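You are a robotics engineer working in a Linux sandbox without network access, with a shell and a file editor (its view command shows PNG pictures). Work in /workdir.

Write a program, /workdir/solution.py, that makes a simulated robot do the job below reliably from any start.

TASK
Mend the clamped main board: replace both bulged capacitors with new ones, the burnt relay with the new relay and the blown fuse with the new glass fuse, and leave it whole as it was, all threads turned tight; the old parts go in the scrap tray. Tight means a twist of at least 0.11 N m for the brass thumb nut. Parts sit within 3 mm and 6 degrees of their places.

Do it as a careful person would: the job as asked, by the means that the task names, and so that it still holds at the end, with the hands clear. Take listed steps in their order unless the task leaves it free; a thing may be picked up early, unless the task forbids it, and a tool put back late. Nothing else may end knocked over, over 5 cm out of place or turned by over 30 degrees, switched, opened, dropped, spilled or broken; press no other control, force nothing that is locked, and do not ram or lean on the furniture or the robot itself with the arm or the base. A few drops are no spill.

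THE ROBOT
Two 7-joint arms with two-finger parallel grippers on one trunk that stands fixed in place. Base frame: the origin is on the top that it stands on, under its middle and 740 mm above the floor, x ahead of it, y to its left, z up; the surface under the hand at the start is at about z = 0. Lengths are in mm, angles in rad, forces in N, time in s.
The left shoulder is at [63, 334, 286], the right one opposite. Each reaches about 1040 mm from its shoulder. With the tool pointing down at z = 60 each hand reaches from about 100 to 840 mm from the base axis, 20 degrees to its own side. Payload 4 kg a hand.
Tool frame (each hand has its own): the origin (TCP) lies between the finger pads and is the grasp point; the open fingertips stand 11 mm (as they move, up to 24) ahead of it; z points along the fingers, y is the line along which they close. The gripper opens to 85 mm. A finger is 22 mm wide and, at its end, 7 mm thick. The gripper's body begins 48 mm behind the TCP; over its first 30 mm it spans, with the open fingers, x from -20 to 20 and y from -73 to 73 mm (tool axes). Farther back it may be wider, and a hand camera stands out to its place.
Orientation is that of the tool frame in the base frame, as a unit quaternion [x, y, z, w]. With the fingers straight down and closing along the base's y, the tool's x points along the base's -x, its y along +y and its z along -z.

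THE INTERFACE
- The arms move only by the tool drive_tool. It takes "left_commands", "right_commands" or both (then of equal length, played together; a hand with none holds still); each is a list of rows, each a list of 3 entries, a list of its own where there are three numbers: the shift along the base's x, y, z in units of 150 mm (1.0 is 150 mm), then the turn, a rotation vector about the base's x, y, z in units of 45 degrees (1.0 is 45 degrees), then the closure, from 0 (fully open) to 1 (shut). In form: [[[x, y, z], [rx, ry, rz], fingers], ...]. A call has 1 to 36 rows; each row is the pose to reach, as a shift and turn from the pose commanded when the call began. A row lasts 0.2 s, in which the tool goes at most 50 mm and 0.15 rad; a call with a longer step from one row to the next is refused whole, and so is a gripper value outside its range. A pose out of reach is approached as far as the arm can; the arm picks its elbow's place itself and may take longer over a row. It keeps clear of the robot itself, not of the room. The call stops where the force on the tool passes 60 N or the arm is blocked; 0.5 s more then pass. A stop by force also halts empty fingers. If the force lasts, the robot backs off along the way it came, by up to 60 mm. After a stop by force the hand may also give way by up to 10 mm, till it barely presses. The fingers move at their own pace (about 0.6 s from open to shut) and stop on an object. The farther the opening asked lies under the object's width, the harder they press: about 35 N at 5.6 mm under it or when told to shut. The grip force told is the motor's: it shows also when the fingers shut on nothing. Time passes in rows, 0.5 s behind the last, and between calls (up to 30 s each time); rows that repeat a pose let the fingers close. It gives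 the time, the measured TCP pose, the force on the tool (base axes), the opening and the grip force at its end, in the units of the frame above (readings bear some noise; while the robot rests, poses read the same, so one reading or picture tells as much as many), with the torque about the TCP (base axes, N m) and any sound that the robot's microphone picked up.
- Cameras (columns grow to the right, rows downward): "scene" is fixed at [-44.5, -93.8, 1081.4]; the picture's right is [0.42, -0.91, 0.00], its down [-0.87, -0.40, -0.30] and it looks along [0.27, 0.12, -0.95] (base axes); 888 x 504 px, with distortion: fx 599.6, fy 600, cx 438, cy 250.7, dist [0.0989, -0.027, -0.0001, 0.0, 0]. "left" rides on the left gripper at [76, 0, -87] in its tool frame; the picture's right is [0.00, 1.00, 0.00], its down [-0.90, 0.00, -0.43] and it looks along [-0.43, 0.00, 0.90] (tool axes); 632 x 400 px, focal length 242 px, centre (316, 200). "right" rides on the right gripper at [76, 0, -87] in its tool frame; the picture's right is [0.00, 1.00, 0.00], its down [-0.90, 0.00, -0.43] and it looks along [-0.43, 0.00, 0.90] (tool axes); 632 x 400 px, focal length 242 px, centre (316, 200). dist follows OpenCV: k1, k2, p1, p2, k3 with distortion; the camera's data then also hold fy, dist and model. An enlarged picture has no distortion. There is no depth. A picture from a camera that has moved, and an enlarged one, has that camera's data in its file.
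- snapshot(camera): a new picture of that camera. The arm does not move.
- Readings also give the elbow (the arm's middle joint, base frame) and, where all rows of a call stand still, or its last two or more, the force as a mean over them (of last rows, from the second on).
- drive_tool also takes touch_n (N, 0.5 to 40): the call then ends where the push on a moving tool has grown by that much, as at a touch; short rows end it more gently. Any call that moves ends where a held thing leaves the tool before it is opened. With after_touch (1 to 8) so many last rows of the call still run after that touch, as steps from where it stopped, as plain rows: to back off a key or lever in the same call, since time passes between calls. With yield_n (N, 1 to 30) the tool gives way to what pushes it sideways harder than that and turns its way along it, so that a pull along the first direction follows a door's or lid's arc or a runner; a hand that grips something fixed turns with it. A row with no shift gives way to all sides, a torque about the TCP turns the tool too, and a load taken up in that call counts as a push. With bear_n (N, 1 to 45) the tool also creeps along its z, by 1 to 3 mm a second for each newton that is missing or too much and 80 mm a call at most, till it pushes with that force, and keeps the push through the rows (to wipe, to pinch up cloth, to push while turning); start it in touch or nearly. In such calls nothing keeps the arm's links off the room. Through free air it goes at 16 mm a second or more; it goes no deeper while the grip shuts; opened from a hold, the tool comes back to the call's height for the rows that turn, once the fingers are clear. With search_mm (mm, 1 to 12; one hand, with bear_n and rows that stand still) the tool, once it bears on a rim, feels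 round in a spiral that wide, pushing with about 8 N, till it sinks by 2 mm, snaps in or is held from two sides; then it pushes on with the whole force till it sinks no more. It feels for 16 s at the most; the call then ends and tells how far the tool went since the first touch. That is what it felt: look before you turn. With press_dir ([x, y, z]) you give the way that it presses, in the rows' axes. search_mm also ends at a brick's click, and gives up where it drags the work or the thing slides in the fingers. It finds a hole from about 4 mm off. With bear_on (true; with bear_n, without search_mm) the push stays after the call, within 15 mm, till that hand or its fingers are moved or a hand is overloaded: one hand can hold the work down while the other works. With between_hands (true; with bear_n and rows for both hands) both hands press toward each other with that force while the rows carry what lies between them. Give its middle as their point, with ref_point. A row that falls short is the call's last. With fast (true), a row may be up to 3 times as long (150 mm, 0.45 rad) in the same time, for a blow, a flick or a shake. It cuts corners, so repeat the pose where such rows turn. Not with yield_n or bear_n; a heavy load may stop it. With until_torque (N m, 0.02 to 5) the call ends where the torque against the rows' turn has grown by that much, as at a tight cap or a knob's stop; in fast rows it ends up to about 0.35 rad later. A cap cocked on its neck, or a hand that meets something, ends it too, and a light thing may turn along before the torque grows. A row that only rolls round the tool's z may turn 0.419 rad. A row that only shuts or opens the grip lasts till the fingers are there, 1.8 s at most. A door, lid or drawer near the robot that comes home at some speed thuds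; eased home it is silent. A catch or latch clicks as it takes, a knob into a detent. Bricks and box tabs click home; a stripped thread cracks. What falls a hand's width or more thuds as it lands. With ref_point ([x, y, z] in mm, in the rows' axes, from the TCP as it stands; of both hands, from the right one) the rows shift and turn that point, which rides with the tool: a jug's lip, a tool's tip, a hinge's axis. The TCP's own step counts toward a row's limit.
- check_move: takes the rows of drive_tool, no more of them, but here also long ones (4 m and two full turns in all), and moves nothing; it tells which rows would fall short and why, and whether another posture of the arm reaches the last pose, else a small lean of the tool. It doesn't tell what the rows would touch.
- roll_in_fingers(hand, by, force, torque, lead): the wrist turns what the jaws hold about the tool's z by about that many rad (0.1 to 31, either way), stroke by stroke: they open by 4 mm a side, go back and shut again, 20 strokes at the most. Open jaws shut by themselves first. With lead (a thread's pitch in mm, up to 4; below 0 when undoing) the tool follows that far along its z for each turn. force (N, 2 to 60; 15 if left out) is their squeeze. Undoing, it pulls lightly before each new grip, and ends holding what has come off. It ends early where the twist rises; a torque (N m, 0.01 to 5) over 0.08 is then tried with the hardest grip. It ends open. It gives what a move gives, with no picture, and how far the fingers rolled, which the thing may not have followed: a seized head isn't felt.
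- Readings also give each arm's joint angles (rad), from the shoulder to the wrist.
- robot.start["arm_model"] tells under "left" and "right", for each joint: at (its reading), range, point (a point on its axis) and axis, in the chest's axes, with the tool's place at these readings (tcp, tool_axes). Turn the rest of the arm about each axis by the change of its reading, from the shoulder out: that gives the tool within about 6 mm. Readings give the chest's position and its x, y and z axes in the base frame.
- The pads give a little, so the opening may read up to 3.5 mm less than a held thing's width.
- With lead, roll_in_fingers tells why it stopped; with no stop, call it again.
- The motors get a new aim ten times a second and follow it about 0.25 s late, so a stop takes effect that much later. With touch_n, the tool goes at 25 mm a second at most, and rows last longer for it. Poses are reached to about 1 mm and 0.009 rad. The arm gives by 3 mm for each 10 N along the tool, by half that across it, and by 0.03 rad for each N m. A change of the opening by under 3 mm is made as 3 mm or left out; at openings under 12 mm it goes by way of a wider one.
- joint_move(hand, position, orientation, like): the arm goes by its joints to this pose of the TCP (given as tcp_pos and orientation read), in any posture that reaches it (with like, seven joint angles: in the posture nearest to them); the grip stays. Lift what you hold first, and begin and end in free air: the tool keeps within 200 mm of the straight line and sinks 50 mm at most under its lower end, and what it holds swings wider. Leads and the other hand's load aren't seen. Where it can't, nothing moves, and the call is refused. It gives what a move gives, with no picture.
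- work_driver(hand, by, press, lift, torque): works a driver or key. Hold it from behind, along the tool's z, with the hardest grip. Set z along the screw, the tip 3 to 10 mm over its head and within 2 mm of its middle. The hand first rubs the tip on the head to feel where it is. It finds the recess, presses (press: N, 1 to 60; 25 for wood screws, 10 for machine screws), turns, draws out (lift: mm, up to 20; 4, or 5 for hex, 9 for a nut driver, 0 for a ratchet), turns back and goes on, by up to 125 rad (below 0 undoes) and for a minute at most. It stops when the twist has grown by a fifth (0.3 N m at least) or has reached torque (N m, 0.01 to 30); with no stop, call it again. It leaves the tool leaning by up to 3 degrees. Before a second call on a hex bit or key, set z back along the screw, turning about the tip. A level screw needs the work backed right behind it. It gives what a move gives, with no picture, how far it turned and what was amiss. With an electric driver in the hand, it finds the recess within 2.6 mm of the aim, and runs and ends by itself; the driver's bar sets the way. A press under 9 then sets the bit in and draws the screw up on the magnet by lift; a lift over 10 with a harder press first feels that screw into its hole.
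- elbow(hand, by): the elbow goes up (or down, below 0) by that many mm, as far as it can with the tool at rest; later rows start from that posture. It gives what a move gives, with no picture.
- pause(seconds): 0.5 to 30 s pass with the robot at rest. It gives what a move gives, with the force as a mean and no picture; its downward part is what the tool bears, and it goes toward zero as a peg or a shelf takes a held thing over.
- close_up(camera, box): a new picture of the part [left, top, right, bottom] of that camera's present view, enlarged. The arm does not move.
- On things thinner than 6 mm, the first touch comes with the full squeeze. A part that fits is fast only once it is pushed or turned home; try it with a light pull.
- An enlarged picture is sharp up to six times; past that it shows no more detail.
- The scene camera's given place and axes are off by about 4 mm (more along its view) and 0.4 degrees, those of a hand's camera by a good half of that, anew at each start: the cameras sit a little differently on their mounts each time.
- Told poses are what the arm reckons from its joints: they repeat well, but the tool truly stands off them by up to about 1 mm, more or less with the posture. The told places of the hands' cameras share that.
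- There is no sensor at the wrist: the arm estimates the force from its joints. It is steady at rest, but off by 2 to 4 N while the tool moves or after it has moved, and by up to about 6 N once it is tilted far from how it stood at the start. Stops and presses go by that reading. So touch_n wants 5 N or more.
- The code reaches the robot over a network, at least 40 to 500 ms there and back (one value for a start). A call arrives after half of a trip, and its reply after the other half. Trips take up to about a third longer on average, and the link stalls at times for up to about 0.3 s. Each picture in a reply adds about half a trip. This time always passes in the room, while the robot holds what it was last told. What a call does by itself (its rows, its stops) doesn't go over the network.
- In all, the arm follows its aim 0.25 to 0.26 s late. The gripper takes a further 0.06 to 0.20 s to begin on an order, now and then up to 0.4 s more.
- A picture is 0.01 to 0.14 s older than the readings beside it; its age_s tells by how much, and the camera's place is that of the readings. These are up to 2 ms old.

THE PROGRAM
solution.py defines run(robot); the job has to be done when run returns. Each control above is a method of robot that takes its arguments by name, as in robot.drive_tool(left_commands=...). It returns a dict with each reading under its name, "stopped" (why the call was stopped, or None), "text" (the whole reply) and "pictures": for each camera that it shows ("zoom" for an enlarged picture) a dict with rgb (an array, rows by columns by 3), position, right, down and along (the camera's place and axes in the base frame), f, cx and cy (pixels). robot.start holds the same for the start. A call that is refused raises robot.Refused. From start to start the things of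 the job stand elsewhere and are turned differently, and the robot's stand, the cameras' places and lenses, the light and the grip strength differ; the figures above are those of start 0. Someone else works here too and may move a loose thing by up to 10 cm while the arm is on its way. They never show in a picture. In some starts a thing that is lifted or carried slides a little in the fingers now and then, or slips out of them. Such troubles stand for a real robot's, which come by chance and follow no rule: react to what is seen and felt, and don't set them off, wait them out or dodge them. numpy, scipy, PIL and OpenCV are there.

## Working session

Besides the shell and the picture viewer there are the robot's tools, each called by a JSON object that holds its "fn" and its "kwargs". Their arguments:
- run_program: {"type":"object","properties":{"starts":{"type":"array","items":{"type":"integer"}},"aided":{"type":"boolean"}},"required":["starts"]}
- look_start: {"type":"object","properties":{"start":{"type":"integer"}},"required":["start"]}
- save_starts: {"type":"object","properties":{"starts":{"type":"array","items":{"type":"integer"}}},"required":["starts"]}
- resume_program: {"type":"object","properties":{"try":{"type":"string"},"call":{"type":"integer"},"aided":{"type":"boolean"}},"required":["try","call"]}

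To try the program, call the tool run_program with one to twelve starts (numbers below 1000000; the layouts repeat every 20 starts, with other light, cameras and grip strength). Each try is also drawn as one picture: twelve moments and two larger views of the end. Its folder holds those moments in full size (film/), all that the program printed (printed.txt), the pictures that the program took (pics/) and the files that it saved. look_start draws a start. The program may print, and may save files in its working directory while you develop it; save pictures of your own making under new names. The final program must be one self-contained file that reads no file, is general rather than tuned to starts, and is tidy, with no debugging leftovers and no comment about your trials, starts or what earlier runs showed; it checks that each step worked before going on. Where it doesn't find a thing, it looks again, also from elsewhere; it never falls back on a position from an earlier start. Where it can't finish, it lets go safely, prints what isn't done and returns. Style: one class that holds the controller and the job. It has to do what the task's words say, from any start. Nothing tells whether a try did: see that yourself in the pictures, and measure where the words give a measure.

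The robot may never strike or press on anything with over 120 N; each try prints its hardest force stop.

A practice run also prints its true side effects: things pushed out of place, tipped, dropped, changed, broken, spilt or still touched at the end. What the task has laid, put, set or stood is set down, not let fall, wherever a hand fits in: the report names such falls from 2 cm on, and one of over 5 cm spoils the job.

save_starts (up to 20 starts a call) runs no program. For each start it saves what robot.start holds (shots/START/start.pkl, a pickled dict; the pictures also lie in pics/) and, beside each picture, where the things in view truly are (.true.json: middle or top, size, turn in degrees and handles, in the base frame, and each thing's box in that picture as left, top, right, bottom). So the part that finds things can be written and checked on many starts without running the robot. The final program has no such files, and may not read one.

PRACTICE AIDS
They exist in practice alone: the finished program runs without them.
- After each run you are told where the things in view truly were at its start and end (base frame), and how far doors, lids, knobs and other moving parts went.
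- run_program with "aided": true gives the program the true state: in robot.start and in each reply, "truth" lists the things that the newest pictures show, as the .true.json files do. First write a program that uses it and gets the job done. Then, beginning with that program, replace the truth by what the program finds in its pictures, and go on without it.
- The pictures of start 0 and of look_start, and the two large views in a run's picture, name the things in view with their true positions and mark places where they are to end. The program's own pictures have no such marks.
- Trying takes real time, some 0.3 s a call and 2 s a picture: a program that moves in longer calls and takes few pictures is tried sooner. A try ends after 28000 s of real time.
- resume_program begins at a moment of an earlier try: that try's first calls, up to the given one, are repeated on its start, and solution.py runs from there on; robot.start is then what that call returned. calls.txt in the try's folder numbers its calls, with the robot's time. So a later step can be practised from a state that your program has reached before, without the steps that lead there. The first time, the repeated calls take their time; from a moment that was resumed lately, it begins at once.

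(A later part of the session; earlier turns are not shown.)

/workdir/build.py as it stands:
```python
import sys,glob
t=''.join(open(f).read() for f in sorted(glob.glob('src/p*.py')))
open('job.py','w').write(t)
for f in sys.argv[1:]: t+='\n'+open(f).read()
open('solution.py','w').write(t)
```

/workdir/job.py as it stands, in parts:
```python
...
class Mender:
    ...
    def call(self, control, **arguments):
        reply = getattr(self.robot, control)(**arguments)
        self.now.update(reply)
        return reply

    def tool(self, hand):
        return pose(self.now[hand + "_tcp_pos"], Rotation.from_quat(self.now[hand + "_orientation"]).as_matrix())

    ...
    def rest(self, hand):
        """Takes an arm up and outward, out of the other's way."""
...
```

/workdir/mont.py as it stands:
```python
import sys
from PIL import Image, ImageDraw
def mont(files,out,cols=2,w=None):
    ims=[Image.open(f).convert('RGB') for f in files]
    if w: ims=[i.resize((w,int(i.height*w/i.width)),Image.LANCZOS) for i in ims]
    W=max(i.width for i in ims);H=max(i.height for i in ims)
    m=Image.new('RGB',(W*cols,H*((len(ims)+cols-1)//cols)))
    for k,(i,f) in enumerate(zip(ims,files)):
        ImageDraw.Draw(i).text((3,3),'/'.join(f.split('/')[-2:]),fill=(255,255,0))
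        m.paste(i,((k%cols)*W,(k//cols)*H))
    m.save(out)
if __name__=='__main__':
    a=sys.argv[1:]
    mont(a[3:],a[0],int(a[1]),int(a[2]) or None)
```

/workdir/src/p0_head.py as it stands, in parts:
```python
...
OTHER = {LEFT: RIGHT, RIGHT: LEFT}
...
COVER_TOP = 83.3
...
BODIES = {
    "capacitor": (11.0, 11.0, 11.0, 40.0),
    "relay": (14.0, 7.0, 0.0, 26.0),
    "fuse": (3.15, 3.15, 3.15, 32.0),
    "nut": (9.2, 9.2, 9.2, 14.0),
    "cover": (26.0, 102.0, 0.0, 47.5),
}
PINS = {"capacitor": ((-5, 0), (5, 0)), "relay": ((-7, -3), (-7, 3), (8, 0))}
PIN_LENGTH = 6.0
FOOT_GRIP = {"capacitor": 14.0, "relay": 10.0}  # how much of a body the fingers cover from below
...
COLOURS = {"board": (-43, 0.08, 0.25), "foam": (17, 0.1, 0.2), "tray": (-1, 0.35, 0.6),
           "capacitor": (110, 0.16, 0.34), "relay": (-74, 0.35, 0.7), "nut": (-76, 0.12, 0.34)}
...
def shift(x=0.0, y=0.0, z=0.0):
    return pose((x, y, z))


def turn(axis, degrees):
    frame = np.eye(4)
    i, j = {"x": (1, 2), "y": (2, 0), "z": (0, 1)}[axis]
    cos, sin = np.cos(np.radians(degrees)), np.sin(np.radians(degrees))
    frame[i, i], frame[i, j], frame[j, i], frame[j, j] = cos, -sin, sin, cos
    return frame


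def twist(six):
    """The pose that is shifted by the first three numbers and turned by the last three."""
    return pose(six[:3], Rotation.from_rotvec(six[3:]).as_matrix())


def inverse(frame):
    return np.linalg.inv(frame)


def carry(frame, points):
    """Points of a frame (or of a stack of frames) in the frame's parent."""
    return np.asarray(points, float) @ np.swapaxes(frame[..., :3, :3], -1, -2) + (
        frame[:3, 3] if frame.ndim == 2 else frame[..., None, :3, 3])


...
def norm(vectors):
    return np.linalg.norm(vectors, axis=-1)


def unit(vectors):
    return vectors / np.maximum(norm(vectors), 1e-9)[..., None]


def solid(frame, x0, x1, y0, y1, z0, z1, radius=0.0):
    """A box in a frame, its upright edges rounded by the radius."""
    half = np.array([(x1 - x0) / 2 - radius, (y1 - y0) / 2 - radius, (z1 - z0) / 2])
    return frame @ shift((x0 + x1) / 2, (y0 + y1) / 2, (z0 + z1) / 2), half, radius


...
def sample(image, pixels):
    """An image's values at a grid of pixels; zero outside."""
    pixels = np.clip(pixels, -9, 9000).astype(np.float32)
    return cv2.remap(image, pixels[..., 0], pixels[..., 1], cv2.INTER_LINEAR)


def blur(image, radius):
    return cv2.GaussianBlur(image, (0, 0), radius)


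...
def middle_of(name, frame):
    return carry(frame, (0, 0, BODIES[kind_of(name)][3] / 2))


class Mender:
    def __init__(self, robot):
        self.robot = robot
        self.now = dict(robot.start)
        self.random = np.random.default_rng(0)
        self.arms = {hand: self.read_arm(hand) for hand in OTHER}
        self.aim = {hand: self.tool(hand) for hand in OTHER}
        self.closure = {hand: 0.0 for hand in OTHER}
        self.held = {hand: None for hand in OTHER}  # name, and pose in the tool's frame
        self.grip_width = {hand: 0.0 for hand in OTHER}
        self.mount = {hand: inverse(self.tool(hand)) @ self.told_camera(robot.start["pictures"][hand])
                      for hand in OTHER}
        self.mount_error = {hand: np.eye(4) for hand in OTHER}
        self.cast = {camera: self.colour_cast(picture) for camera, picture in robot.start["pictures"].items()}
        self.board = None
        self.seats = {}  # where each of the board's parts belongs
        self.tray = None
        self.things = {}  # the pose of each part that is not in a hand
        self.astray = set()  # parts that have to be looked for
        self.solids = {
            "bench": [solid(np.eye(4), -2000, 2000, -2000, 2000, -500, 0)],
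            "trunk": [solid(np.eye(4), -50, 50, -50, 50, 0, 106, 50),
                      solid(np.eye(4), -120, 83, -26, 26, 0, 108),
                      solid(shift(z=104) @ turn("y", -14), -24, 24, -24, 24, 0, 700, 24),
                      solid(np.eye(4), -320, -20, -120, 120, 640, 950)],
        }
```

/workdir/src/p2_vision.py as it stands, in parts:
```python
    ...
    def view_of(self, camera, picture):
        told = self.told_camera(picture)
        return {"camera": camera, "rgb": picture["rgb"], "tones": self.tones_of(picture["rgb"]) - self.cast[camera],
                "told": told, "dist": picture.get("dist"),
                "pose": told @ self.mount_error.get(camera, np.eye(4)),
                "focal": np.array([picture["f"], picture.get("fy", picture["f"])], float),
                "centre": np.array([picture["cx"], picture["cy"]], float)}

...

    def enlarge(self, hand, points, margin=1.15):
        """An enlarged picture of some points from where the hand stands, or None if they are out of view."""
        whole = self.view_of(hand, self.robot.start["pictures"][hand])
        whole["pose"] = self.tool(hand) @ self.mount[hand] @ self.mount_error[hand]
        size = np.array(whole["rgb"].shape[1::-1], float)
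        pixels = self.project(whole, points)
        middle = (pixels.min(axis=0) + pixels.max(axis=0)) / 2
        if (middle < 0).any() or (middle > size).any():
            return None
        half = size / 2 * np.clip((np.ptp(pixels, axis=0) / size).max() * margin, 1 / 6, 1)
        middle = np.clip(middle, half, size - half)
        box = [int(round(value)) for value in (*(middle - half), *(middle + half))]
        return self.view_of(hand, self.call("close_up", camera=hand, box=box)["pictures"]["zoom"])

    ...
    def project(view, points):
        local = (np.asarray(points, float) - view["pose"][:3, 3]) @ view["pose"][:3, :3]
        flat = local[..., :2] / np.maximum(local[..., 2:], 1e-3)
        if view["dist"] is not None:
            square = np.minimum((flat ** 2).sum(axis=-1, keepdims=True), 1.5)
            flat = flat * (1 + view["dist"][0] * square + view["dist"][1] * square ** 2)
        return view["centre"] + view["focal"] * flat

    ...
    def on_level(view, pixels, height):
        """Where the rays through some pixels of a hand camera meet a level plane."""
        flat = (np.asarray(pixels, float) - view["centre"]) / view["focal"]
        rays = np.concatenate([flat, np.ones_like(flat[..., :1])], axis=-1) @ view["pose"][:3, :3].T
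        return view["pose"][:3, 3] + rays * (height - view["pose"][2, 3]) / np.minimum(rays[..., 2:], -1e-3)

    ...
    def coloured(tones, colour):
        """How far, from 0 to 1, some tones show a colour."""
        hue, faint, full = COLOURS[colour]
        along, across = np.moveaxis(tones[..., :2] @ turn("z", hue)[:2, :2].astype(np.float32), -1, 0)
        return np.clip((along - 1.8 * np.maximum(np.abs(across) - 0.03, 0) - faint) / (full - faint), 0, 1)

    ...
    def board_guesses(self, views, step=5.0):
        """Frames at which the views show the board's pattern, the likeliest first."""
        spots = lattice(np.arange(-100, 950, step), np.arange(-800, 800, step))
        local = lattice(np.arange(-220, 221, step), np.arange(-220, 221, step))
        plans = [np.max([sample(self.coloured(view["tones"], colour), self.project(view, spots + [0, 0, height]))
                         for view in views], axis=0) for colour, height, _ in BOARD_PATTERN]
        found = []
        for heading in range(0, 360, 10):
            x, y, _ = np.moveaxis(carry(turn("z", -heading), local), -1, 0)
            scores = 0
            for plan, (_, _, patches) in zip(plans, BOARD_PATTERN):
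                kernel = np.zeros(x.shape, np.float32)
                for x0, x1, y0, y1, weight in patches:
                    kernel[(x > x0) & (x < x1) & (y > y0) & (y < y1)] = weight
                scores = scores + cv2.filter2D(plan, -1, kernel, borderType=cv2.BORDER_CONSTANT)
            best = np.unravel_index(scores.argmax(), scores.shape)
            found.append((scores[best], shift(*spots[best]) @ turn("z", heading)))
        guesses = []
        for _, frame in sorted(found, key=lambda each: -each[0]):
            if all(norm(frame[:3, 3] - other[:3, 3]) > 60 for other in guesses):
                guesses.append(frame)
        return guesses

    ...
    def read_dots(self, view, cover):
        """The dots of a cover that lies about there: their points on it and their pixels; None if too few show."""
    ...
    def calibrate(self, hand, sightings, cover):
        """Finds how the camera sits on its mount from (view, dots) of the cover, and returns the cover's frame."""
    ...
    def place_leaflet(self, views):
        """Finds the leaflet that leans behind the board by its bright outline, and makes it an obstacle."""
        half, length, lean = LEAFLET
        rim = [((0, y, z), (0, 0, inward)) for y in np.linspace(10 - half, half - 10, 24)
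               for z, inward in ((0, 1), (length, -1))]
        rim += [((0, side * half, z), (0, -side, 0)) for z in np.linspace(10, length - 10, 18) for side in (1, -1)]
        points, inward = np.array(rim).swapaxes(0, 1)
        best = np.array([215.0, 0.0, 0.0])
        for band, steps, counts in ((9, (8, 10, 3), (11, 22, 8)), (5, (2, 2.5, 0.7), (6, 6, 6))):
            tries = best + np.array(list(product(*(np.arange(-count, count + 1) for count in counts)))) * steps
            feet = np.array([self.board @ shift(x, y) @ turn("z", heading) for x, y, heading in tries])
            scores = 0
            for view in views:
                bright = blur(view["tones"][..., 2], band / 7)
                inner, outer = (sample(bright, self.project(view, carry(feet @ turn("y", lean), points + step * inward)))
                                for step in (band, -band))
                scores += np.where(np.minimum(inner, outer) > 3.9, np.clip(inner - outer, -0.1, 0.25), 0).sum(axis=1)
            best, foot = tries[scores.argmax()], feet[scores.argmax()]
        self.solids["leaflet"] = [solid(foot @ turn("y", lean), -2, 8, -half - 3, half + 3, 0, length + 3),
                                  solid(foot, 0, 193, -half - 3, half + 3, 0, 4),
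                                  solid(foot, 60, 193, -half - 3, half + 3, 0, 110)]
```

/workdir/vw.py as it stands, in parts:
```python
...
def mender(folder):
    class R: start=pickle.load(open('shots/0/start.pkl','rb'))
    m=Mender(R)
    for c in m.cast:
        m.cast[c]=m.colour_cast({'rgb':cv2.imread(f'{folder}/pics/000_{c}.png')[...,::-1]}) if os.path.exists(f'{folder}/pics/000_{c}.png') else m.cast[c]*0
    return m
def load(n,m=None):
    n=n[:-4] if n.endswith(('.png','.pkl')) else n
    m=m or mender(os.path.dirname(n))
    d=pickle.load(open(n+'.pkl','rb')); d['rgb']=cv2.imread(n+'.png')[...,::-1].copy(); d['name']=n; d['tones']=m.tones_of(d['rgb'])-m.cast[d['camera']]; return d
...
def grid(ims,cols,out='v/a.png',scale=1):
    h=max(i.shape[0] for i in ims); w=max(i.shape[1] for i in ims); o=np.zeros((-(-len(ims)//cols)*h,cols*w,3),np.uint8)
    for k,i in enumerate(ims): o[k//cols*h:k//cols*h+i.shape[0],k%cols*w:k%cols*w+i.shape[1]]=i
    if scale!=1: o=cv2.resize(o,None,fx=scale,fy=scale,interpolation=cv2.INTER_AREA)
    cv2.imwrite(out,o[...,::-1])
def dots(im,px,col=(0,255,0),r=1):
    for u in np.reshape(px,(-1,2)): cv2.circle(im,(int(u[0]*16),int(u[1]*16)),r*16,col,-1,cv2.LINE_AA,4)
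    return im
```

```bash
cd /workdir && python3 - <<'E'
p='src/p2_vision.py'; t=open(p).read()
t=t.replace('''            best = np.unravel_index(scores.argmax(), scores.shape)
            found.append((scores[best], shift(*spots[best]) @ turn("z", heading)))
''','''            for _ in range(3):
                best = np.unravel_index(scores.argmax(), scores.shape)
                found.append((scores[best], shift(*spots[best]) @ turn("z", heading)))
                scores[norm(spots - spots[best]) < 150] = -np.inf
''')
t=t.replace('''    def enlarge(self, hand, points, margin=1.15):
        """An enlarged picture of some points from where the hand stands, or None if they are out of view."""
        whole = self.view_of(hand, self.robot.start["pictures"][hand])
        whole["pose"] = self.tool(hand) @ self.mount[hand] @ self.mount_error[hand]
''','''    def enlarge(self, camera, points, margin=1.15):
        """An enlarged picture of some points from where the camera stands, or None if they are out of view."""
        whole = self.view_of(camera, self.robot.start["pictures"][camera])
        if camera in OTHER:
            whole["pose"] = self.tool(camera) @ self.mount[camera] @ self.mount_error[camera]
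''').replace('''self.view_of(hand, self.call("close_up", camera=hand, box=box)''','''self.view_of(camera, self.call("close_up", camera=camera, box=box)''')
t=t.replace("solid(foot @ turn(\"y\", lean), -2, 8,","solid(foot @ turn(\"y\", lean), -5, 8,")
t+='''
    # ---------------------------------------------------------------- fitting shapes to pictures

    def edges_of(self, view, kind, frame):
        """Points on the edges that a thing shows in a view, their outward normals in the picture, and which of
        them have the thing's colour on the inside (1) or outside (-1)."""
        eye = carry(inverse(frame), view["pose"][:3, 3])
        loops = []
        for corners, facing, side in SHAPES[kind]:
            if facing is None or unit(eye - corners.mean(axis=0)) @ facing > 0.2:
                pixels = self.project(view, carry(frame, corners))
                order = cv2.convexHull(pixels.astype(np.float32), returnPoints=False)[:, 0]
                corners, pixels = corners[[*order, order[0]]], pixels[[*order, order[0]]]
                strides = np.diff(pixels, axis=0)
                lengths = np.r_[0, np.cumsum(norm(strides))]
                count = int(np.clip(norm(np.diff(corners, axis=0)).sum() / 1.3, 12, 120))
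                marks = (np.arange(count) + 0.5) * lengths[-1] / count
                points = np.stack([np.interp(marks, lengths, column) for column in corners.T], axis=1)
                normals = unit(strides[np.searchsorted(lengths, marks) - 1] @ [[0, -1], [1, 0]])
                loops.append((points, normals, np.full(count, side)))
        points, normals, sides = (np.concatenate(each) for each in zip(*loops))
        if kind == "capacitor":
            sides = sides * ((points[:, 0] > -8.7) | (sides < 0))
        return points, normals, sides

    def seek_edges(self, view, kind, frame, reach):
        """For each edge point: how far out along its normal the picture has an edge, and how clear that is."""
        points, normals, sides = self.edges_of(view, kind, frame)
        world = carry(frame, points)
        pixels = self.project(view, world)
        scale = view["focal"][0] / norm(world.mean(axis=0) - view["pose"][:3, 3])
        step = max(reach * scale / 10, 0.45)
        offsets = np.arange(-13, 14) * step
        across = pixels[:, None] + offsets[:, None] * normals[:, None]
        strips = [across + aside * scale * normals[:, None, ::-1] * [1, -1] for aside in (-0.4, 0, 0.4)]
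        tones = np.mean([sample(view["tones"], strip) for strip in strips], axis=0)
        change = norm((tones[:, 3:-1] + tones[:, 4:] - tones[:, :-4] - tones[:, 1:-3]) * [1, 1, 0.5])
        strength = change / (change + 0.5)
        if kind in COLOURS:
            colour = self.coloured(tones, kind)
            drop = (colour[:, :-4] + colour[:, 1:-3] - colour[:, 3:-1] - colour[:, 4:]) / 2
            strength *= np.where(sides[:, None], 0.55 + 0.45 * sides[:, None] * drop, 0.8)
        best = 1 + (strength * np.exp(-0.5 * (offsets[2:-2] / (10 * step)) ** 2))[:, 1:-1].argmax(axis=1)
        rows = np.arange(len(best))
        near = np.clip(best[:, None] + np.arange(-2, 3), 0, 22)
        weights = change[rows[:, None], near] ** 3 + 1e-9
        found = (offsets[2:-2][near] * weights).sum(axis=1) / weights.sum(axis=1)
        size = np.array(view["rgb"].shape[1::-1])
        inside = ((across[:, [0, -1]] > 1) & (across[:, [0, -1]] < size - 2)).all(axis=(1, 2))
        return world, normals / scale, found / scale, strength[rows, best] * inside

    def fit(self, views, kind, start, basis, spread, reaches=(4, 2.5, 1.5, 1, 0.7)):
        """Moves a thing till its edges lie on those of the views; returns its frame and the share that agrees.

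        It shifts along and turns about the axes of the basis; spread tells how far it is likely to (mm, degrees).
        """
        spread = np.array(spread) * [1, 1, 1, *[np.pi / 180] * 3]
        values = np.zeros(6)
        for reach in reaches:
            frame = basis @ twist(values * spread) @ inverse(basis) @ start
            nudges = [basis @ twist(six) @ inverse(basis) for six in np.diag(spread) / 100]
            slopes, misses, clarity = [], [], []
            for view in views:
                world, normals, found, strength = self.seek_edges(view, kind, frame, reach)
                moved = self.project(view, carry(np.array(nudges), world)) - self.project(view, world)
                slopes.append(100 * (moved * normals).sum(axis=2).T)
                misses.append(found)
                clarity.append(strength)
            slopes, misses, clarity = (np.concatenate(each) for each in (slopes, misses, clarity))
            step = np.zeros(6)
            for tolerance in reach * np.array([0.6, 0.4, 0.25, 0.2, 0.2]):
                agree = 1 / (1 + ((misses - slopes @ step) / tolerance) ** 2)
                weights = clarity ** 2 * agree ** 2 / (0.15 + 0.15 * reach) ** 2
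                step = np.linalg.solve(slopes.T * weights @ slopes + np.eye(6), slopes.T * weights @ misses - values)
            values += step
        support = np.minimum(clarity / 0.35, 1) * np.exp(-0.5 * ((misses - slopes @ step) / (0.4 * reach)) ** 2)
        return basis @ twist(values * spread) @ inverse(basis) @ start, support.mean()
'''
open(p,'w').write(t)
p='src/p0_head.py'; t=open(p).read()
t=t.replace('''    "cover": (26.0, 102.0, 0.0, 47.5),
''','''    "cover": (26.0, 102.0, 0.0, 47.5),
    "tray": (75.0, 60.0, 12.0, 28.0),
    "foam": (108.5, 26.5, 0.0, 20.0),
''')
t=t.replace('''class Mender:
''','''def rings(half_x, half_y, radius, *heights):
    """The corners of a rounded rectangle at some heights."""
    angles = np.radians(np.arange(5, 360, 10))
    around = np.c_[np.cos(angles), np.sin(angles)]
    ring = np.unique(np.sign(around) * (half_x - radius, half_y - radius) + radius * around, axis=0)
    return np.array([(*corner, z) for z in heights for corner in ring])


# Each thing's convex pieces and flat marks: their corners, the way a mark faces, and whether the thing's colour
# lies inside (1) or outside (-1) of their edges.
UP = np.array([0.0, 0.0, 1.0])
SHAPES = {
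    "capacitor": [(np.vstack([rings(11, 11, 11, 0.6, 39.4), rings(10.4, 10.4, 10.4, 0, 40)]), None, 1),
                  (rings(9.1, 9.1, 9.1, 40), UP, -1)],
    "relay": [(rings(14, 7, 0.8, 0.2, 25.8), None, 1)],
    "nut": [(rings(9.1, 9.1, 9.1, 0, 14), None, 1), (rings(9.1, 9.1, 9.1, 14), UP, 0), (rings(2.7, 2.7, 2.7, 14), UP, 0)],
    "fuse": [(rings(3.15, 3.15, 3.15, 0, 6), None, 0), (rings(3.15, 3.15, 3.15, 26, 32), None, 0)],
    "tray": [(rings(75, 60, 12, 0, 28), None, 1)],
    "foam": [(rings(108.5, 26.5, 0, 0, 20), None, 1)],
}


class Mender:
''')
open(p,'w').write(t)
E
python3 build.py; cat >> vw.py <<'E'
def overlay(m,v,kind,F,crop=None,gain=1):
    im=np.clip(v['rgb']*float(gain),0,255).astype(np.uint8).copy(); P,n,s=m.edges_of(v,kind,F); u=m.project(v,carry(F,P)); dots(im,u)
    dots(im,m.project(v,carry(F,[(0,0,-6)])),(255,0,0),3); dots(im,m.project(v,carry(F,[(-BODIES[kind][0],0,BODIES[kind][3])])),(255,0,255),3)
    if crop:
        c=(u.min(0)+u.max(0))/2; r=max(np.ptp(u,axis=0).max()*.62,10); M=np.array([[crop/2/r,0,crop/2-c[0]*crop/2/r],[0,crop/2/r,crop/2-c[1]*crop/2/r]])
        im=cv2.warpAffine(im,M,(crop,crop),flags=cv2.INTER_LINEAR)
    return im
def calibrated(f):
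    m=mender(f)
    for h in OTHER:
        V=[load(x,m) for x in sorted(glob.glob(f+f'/v*cal_{h}.png'))]
        if V: G=V[0]['board']@shift(z=COVER_TOP-47.5); m.found=m.calibrate(h,[(v,m.read_dots(v,G)) for v in V],G)
    return m
def loadc(x,m): v=load(x,m); v['pose']=v['told']@m.mount_error.get(v['camera'],np.eye(4)); return v
def text(im,s): cv2.putText(im,s,(3,12),0,.42,(255,255,0)); return im
E
cat > c5.py <<'E'
from vw import *
import time
ims=[]
for f in sorted(glob.glob('runs/011*')):
    m=calibrated(f)
    for x in sorted(glob.glob(f+'/v*part_*.png')):
        v=loadc(x,m); k=x[:-4].split('_')[-1]; t0=time.time()
        cm=m.coloured(v['tones'],k); n,lab,st,cen=cv2.connectedComponentsWithStats(cv2.morphologyEx((cm>.5).astype(np.uint8),cv2.MORPH_CLOSE,np.ones((9,9))))
        i=1+np.argmax(st[1:,4]/(1+norm(cen[1:]-(316,200))/60)); z=BODIES[k][1]; c=m.on_level(v,cen[i],z); R=[]
        for a in range(0,180,30):
            S=shift(*c)@turn('z',a)@turn('x',90)@shift(z=-BODIES[k][3]/2)
            R.append(m.fit([v],k,S,shift(*c),(5,5,.3,.5,.5,20),(6,4,2.5,1.5,1,.7)))
        R.sort(key=lambda r:-r[1]); F=R[0][0]
        ims.append(text(overlay(m,v,k,F,300),f'{f[-3:]} '+' '.join(f'{r[1]:.2f}' for r in R[:5])+f' {time.time()-t0:.1f}s'))
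grid(ims,6)
E
OMP_NUM_THREADS=1 python3 c5.py
```

```text
(no output)
```

View /workdir/v/a.png

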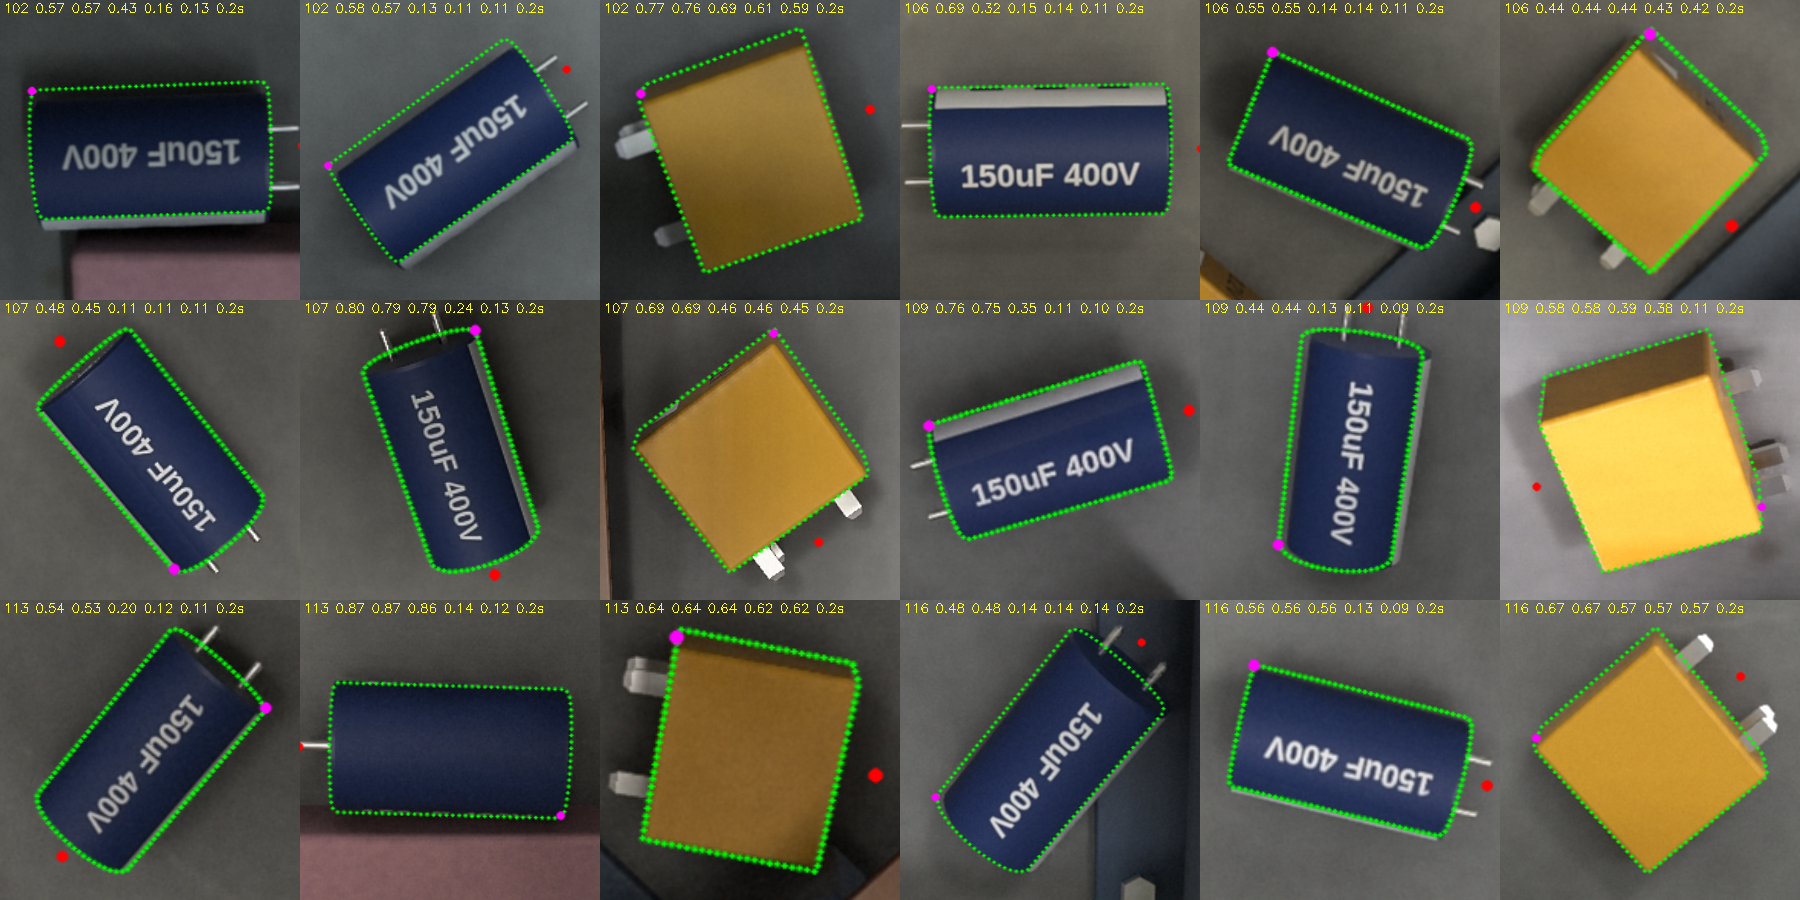

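```bash
cd /workdir && cat > c6.py <<'E'
from vw import *
ims=[]
def best(m,v,k):
    cm=m.coloured(v['tones'],k); n,lab,st,cen=cv2.connectedComponentsWithStats(cv2.morphologyEx((cm>.5).astype(np.uint8),cv2.MORPH_CLOSE,np.ones((9,9))))
    i=1+np.argmax(st[1:,4]/(1+norm(cen[1:]-(316,200))/60)); z=BODIES[k][1]; c=m.on_level(v,cen[i],z); R=[]
    for a in range(0,360,30):
      for roll in (90,-90):
        S=shift(*c)@turn('z',a)@turn('x',roll)@shift(z=-BODIES[k][3]/2)
        R.append(m.fit([v],k,S,shift(*c),(5,5,.3,.5,.5,20),(6,4,2.5,1.5,1,.7)))
    R.sort(key=lambda r:-r[1]); return R
def unwrap(v,F):
    a=np.radians(np.arange(0,360,1.))[:,None]; z=np.arange(-1,41,.2)
    P=np.stack(np.broadcast_arrays(11*np.cos(a),11*np.sin(a),z),-1); eye=carry(inverse(F),v['pose'][:3,3])
    face=(unit(eye-P)*P*[1,1,0]).sum(-1)/11
    im=sample(v['rgb'],Mender.project(v,carry(F,P))); im[face<0]=0
    im=cv2.resize(im,None,fx=2,fy=2)
    for k in range(0,360,30): cv2.putText(im,str(k),(0,k*2+4),0,.35,(255,255,0)); cv2.line(im,(25,k*2),(40,k*2),(255,255,0))
    for k in range(0,41,5): cv2.line(im,(k*10+10,0),(k*10+10,720),(0,90,0))
    return im
for f,i in (('106',0),('109',0),('107',1),('116',1)):
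    f='runs/011_start'+f; m=calibrated(f); x=sorted(glob.glob(f+'/v*part_cap*.png'))[i]; v=loadc(x,m); R=best(m,v,'capacitor'); ims.append(unwrap(v,R[0][0]))
grid(ims,4)
E
OMP_NUM_THREADS=1 python3 c6.py; python3 mont.py v/b.png 3 632 runs/002_start0/{relay,relay2,newfuse,newfuse2,fuse,foam}.png
```

```text
(no output)
```

View /workdir/v/a.png

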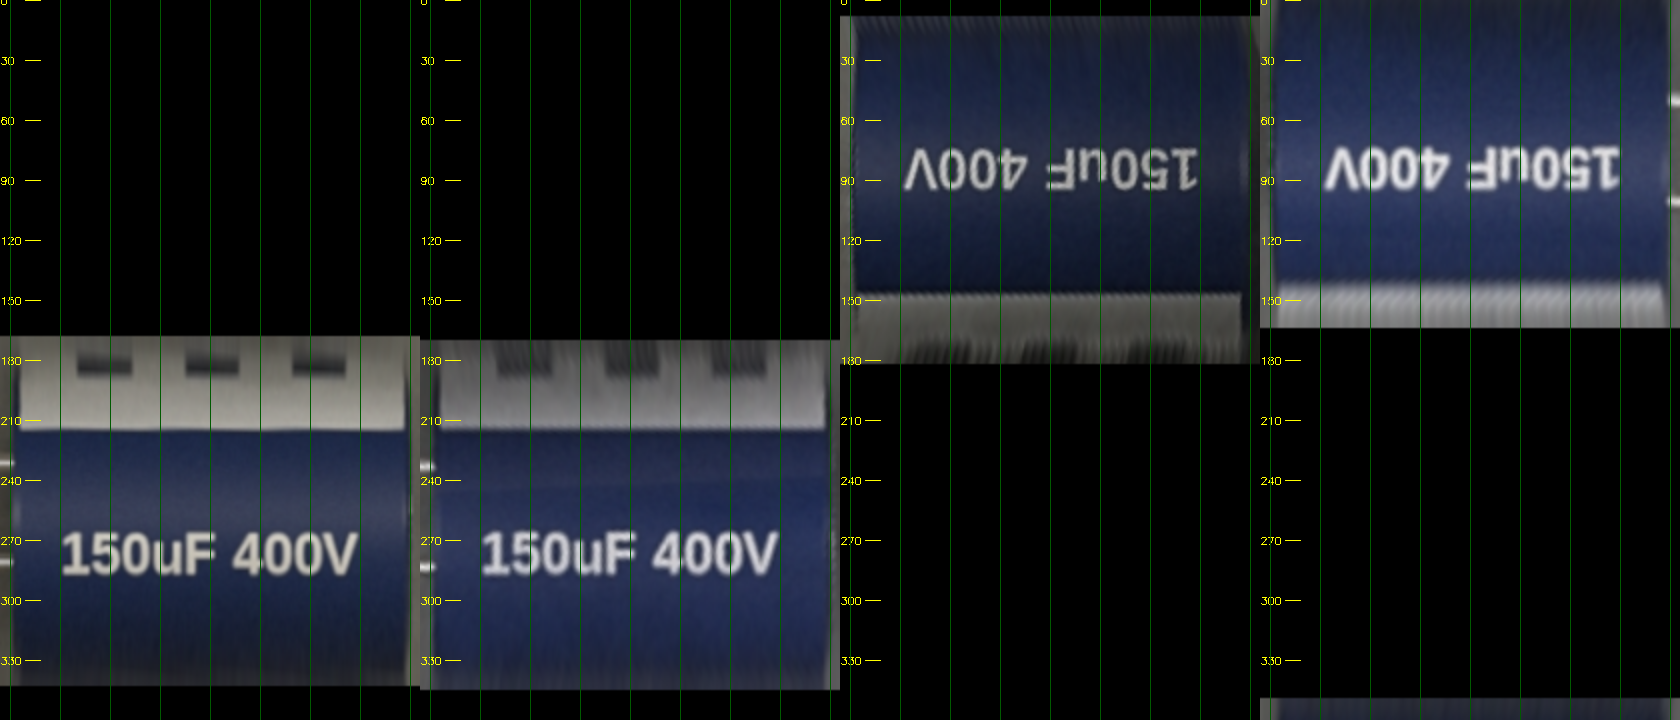

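View /workdir/v/b.png

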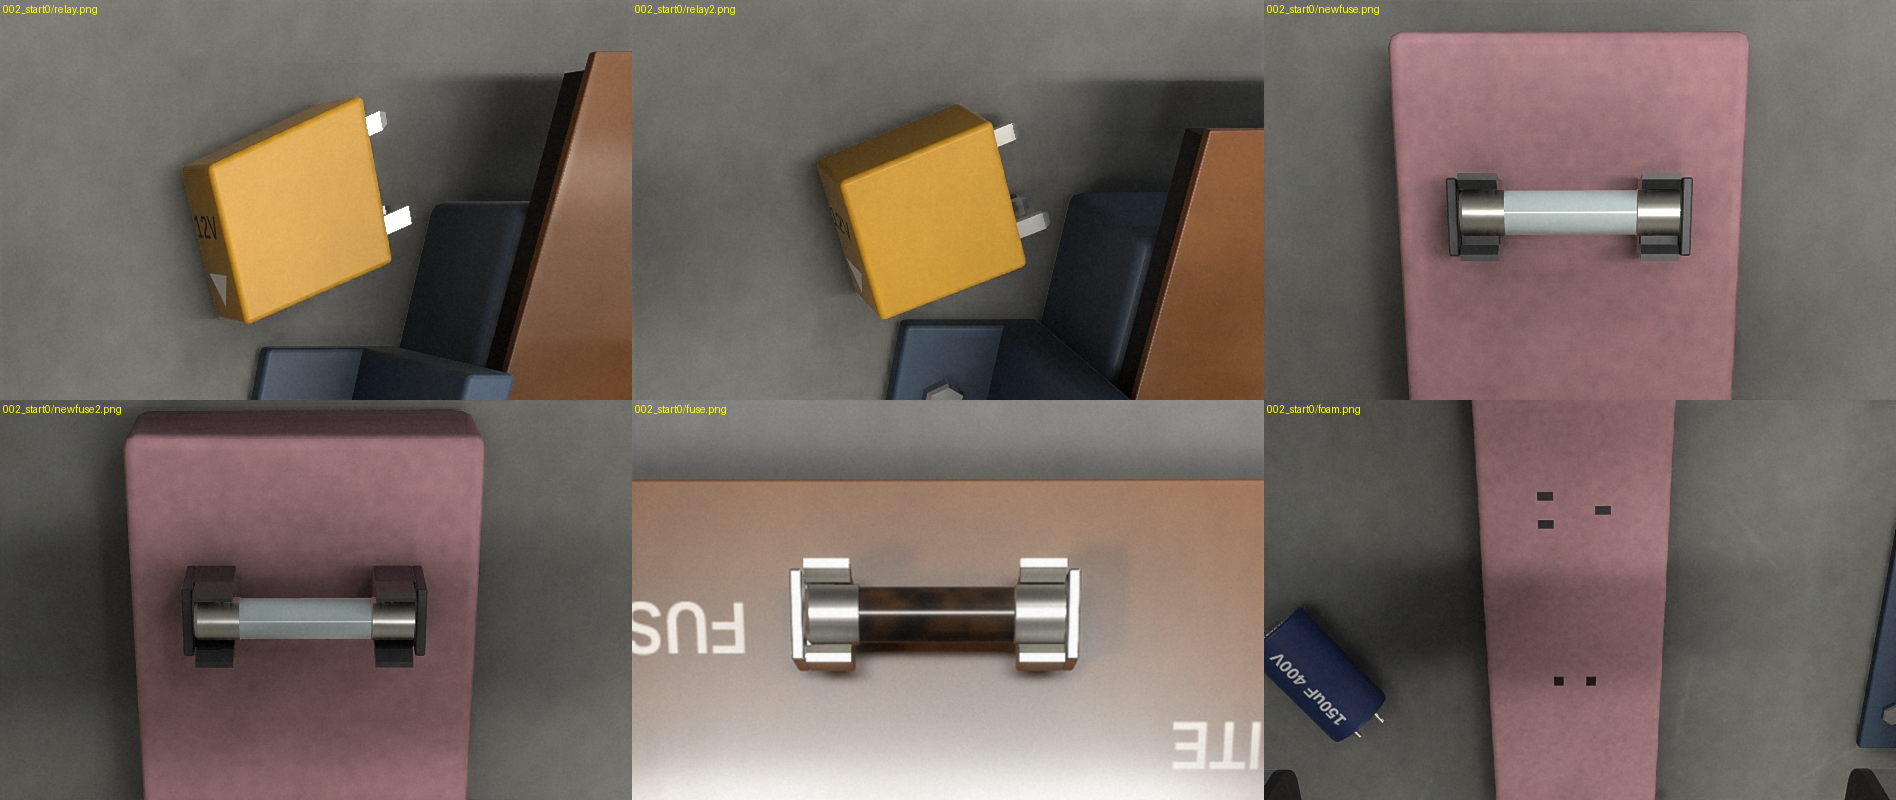

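```bash
cd /workdir
python3 - <<'E'
p='src/p0_head.py'; t=open(p).read()
a=t.index("# Each thing's convex pieces"); b=t.index("class Mender:")
t=t[:a]+'''def pins(kind, half_x, half_y):
    return [(rings(half_x, half_y, 0, 0, -PIN_LENGTH) + (x, y, 0), None, 0) for x, y in PINS[kind]]


def sleeve_print():
    """The white print on a capacitor: a row for each degree round it, two columns for each mm of its height."""
    white = np.zeros((360, 80), np.float32)
    white[145:215] = 1
    for start in (14, 35, 56):
        white[172:188, start:start + 11] = 0
    for word, start, end in (("150uF", 10, 41), ("400V", 44, 70)):
        sheet = cv2.putText(np.zeros((120, 500), np.uint8), word, (20, 100), cv2.FONT_HERSHEY_SIMPLEX, 3, 255, 13)
        x, y, width, height = cv2.boundingRect(sheet)
        letters = cv2.resize(sheet[y:y + height, x:x + width], (end - start, 21), interpolation=cv2.INTER_AREA)
        white[73:94, start:end] = white[266:287, start:end] = letters / 255
    return blur(white, 0.8)


SLEEVE = sleeve_print()

# Each thing's convex pieces and flat marks: their corners, the way a mark faces, and whether the thing's colour
# lies inside (1) or outside (-1) of their edges.
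UP = np.array([0.0, 0.0, 1.0])
SHAPES = {
    "capacitor": [(np.vstack([rings(11, 11, 11, 0.6, 39.4), rings(10.4, 10.4, 10.4, 0, 40)]), None, 1),
                  (rings(9.1, 9.1, 9.1, 40), UP, -1), *pins("capacitor", 0.5, 0.5)],
    "relay": [(rings(14, 7, 0.8, 0.2, 25.8), None, 1), *pins("relay", 1.6, 0.5),
              (np.array([(-11.7, 0, 26), (-5, 4.2, 26), (-5, -4.2, 26)]), UP, -1)],
    "nut": [(rings(9.1, 9.1, 9.1, 0, 14), None, 1), (rings(9.1, 9.1, 9.1, 14), UP, 0),
            (rings(2.7, 2.7, 2.7, 14), UP, 0)],
    "fuse": [(rings(3.15, 3.15, 3.15, 0, 32), None, 0), (rings(3.0, 3.0, 3.0, 6.4, 25.6), None, 0)],
    "tray": [(rings(75, 60, 12, 0, 28), None, 1)],
    "foam": [(rings(108.5, 26.5, 0, 0, 20), None, 1)],
}


'''+t[b:]
open(p,'w').write(t)
p='src/p2_vision.py'; t=open(p).read()
t=t.replace('''        if kind == "capacitor":
            sides = sides * ((points[:, 0] > -8.7) | (sides < 0))
        return points, normals, sides
''','''        if kind == "capacitor":
            sides = sides * ((points[:, 0] > -8.7) | (sides < 0))
        half_x, half_y, radius, height = BODIES[kind]
        toward = points + np.array([2, 5, 9, 15])[:, None, None] * unit(eye - points)
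        beside = norm(np.maximum(np.abs(toward[..., :2]) - (half_x - radius, half_y - radius), 0)) > radius
        shown = (points[:, 2] > -0.1) | (beside | (toward[..., 2] < 0) | (toward[..., 2] > height)).all(axis=0)
        return points[shown], normals[shown], sides[shown]
''')
t+='''
    def read_sleeve(self, views, frame, limit=180):
        """Rolls a capacitor's frame by up to the limit till its print is as in the views; also how well that fits."""
        angles = np.radians(np.arange(360) + 0.5)
        outward = np.c_[np.cos(angles), np.sin(angles), np.zeros(360)][:, None]
        points = BODIES["capacitor"][0] * outward + np.outer(np.arange(80) / 2 + 0.25, UP)
        weights, white = np.zeros((2, 360, 80))
        for view in views:
            facing = (unit(carry(inverse(frame), view["pose"][:3, 3]) - points) * outward).sum(axis=2)
            tones = sample(view["tones"], self.project(view, carry(frame, points)))
            weight = np.clip(4 * facing - 0.5, 0, 1) * (tones[..., 2] > 0) * (np.abs(points[..., 2] - 20) < 17)
            dark = np.percentile(tones[..., 2][weight > 0.5], 35) if weight.max() > 0.5 else 0
            weights += weight
            white += weight * (1 - self.coloured(tones, "capacitor") * np.clip(1.7 + dark - tones[..., 2], 0, 1))
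        white /= np.maximum(weights, 1e-6)
        rolls = np.arange(-limit, limit + 1)
        errors = [(weights * (white - np.roll(SLEEVE, roll, axis=0)) ** 2).sum() for roll in rolls]
        return frame @ turn("z", rolls[np.argmin(errors)]), 1 - min(errors) / max(weights.sum(), 1)

    def best_pose(self, views, kind, middle):
        """Of all the ways that a thing may rest round a point, the one that suits the views best, and how well."""
        half_x, half_y, _, height = BODIES[kind]
        centred, loose = shift(z=-height / 2), (5, 5, 4 if len(views) > 1 else 1, 6, 6, 20)
        rests = {"tray": [0], "foam": [0], "fuse": [90], "nut": [0, 90]}.get(kind, [0, 90, 180])
        rests = [turn("x", tilt) for tilt in rests] + [turn("y", 90)] * (kind == "relay")
        starts = [shift(*middle) @ turn("z", heading) @ rest @ centred for rest in rests
                  for heading in (range(0, 180, 30) if half_x != half_y or abs(rest[2, 2]) < 0.5 else [0])]
        size = max(half_x / 18, 1)
        fits = [self.fit(views, kind, start, shift(*middle), loose, (6 * size, 4 * size, 2.5, 1.5)) for start in starts]
        frame = max(fits, key=lambda fit: fit[1])[0]
        turns = [np.eye(4)]
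        if kind == "capacitor":
            turns = [np.eye(4), turn("x", 180)]
        if kind == "relay":
            turns = [turn("y", tilt) @ turn("z", roll) for tilt in range(0, 360, 90) for roll in (0, 180)]
        fits = [self.refit(views, kind, frame @ inverse(centred) @ each @ centred, loose) for each in turns]
        return max(fits, key=lambda fit: fit[1])

    def refit(self, views, kind, frame, spread, basis=None, roll=180):
        """Fits a thing that is within a few mm of a frame, with a capacitor's print."""
        basis = shift(*middle_of(kind, frame)) if basis is None else basis
        if kind != "capacitor":
            return self.fit(views, kind, frame, basis, spread)
        rolled = self.read_sleeve(views, self.fit(views, kind, frame, basis, spread)[0], roll)[0]
        for _ in range(2):
            degrees = np.degrees(np.arctan2(rolled[:3, 0] @ frame[:3, 1], rolled[:3, 0] @ frame[:3, 0]))
            rolled, support = self.fit(views, kind, frame @ turn("z", degrees), basis, spread)
            rolled, match = self.read_sleeve(views, rolled, 15)
        return rolled, support * match ** 3
'''
open(p,'w').write(t)
E
python3 build.py; cat > c5.py <<'E'
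from vw import *
import time
ims=[]
for f in sorted(glob.glob('runs/011*')):
    m=calibrated(f); o=m.refit; L=[]
    def spy(*a,**k): r=o(*a,**k); L.append(r[1]); return r
    m.refit=spy
    for x in sorted(glob.glob(f+'/v*part_*.png')):
        v=loadc(x,m); k=x[:-4].split('_')[-1]; t0=time.time(); L.clear()
        cm=m.coloured(v['tones'],k); n,lab,st,cen=cv2.connectedComponentsWithStats(cv2.morphologyEx((cm>.5).astype(np.uint8),cv2.MORPH_CLOSE,np.ones((9,9))))
        i=1+np.argmax(st[1:,4]/(1+norm(cen[1:]-(316,200))/60)); z=BODIES[k][1]; c=m.on_level(v,cen[i],z)
        F,s=m.best_pose([v],k,c)
        ims.append(text(overlay(m,v,k,F,300),f'{f[-3:]} '+' '.join(f'{r:.2f}' for r in sorted(L)[::-1][:4])+f' {time.time()-t0:.1f}s x{F[2,0]:.2f}'))
grid(ims,6)
E
OMP_NUM_THREADS=1 python3 c5.py
```

```text
(no output)
```

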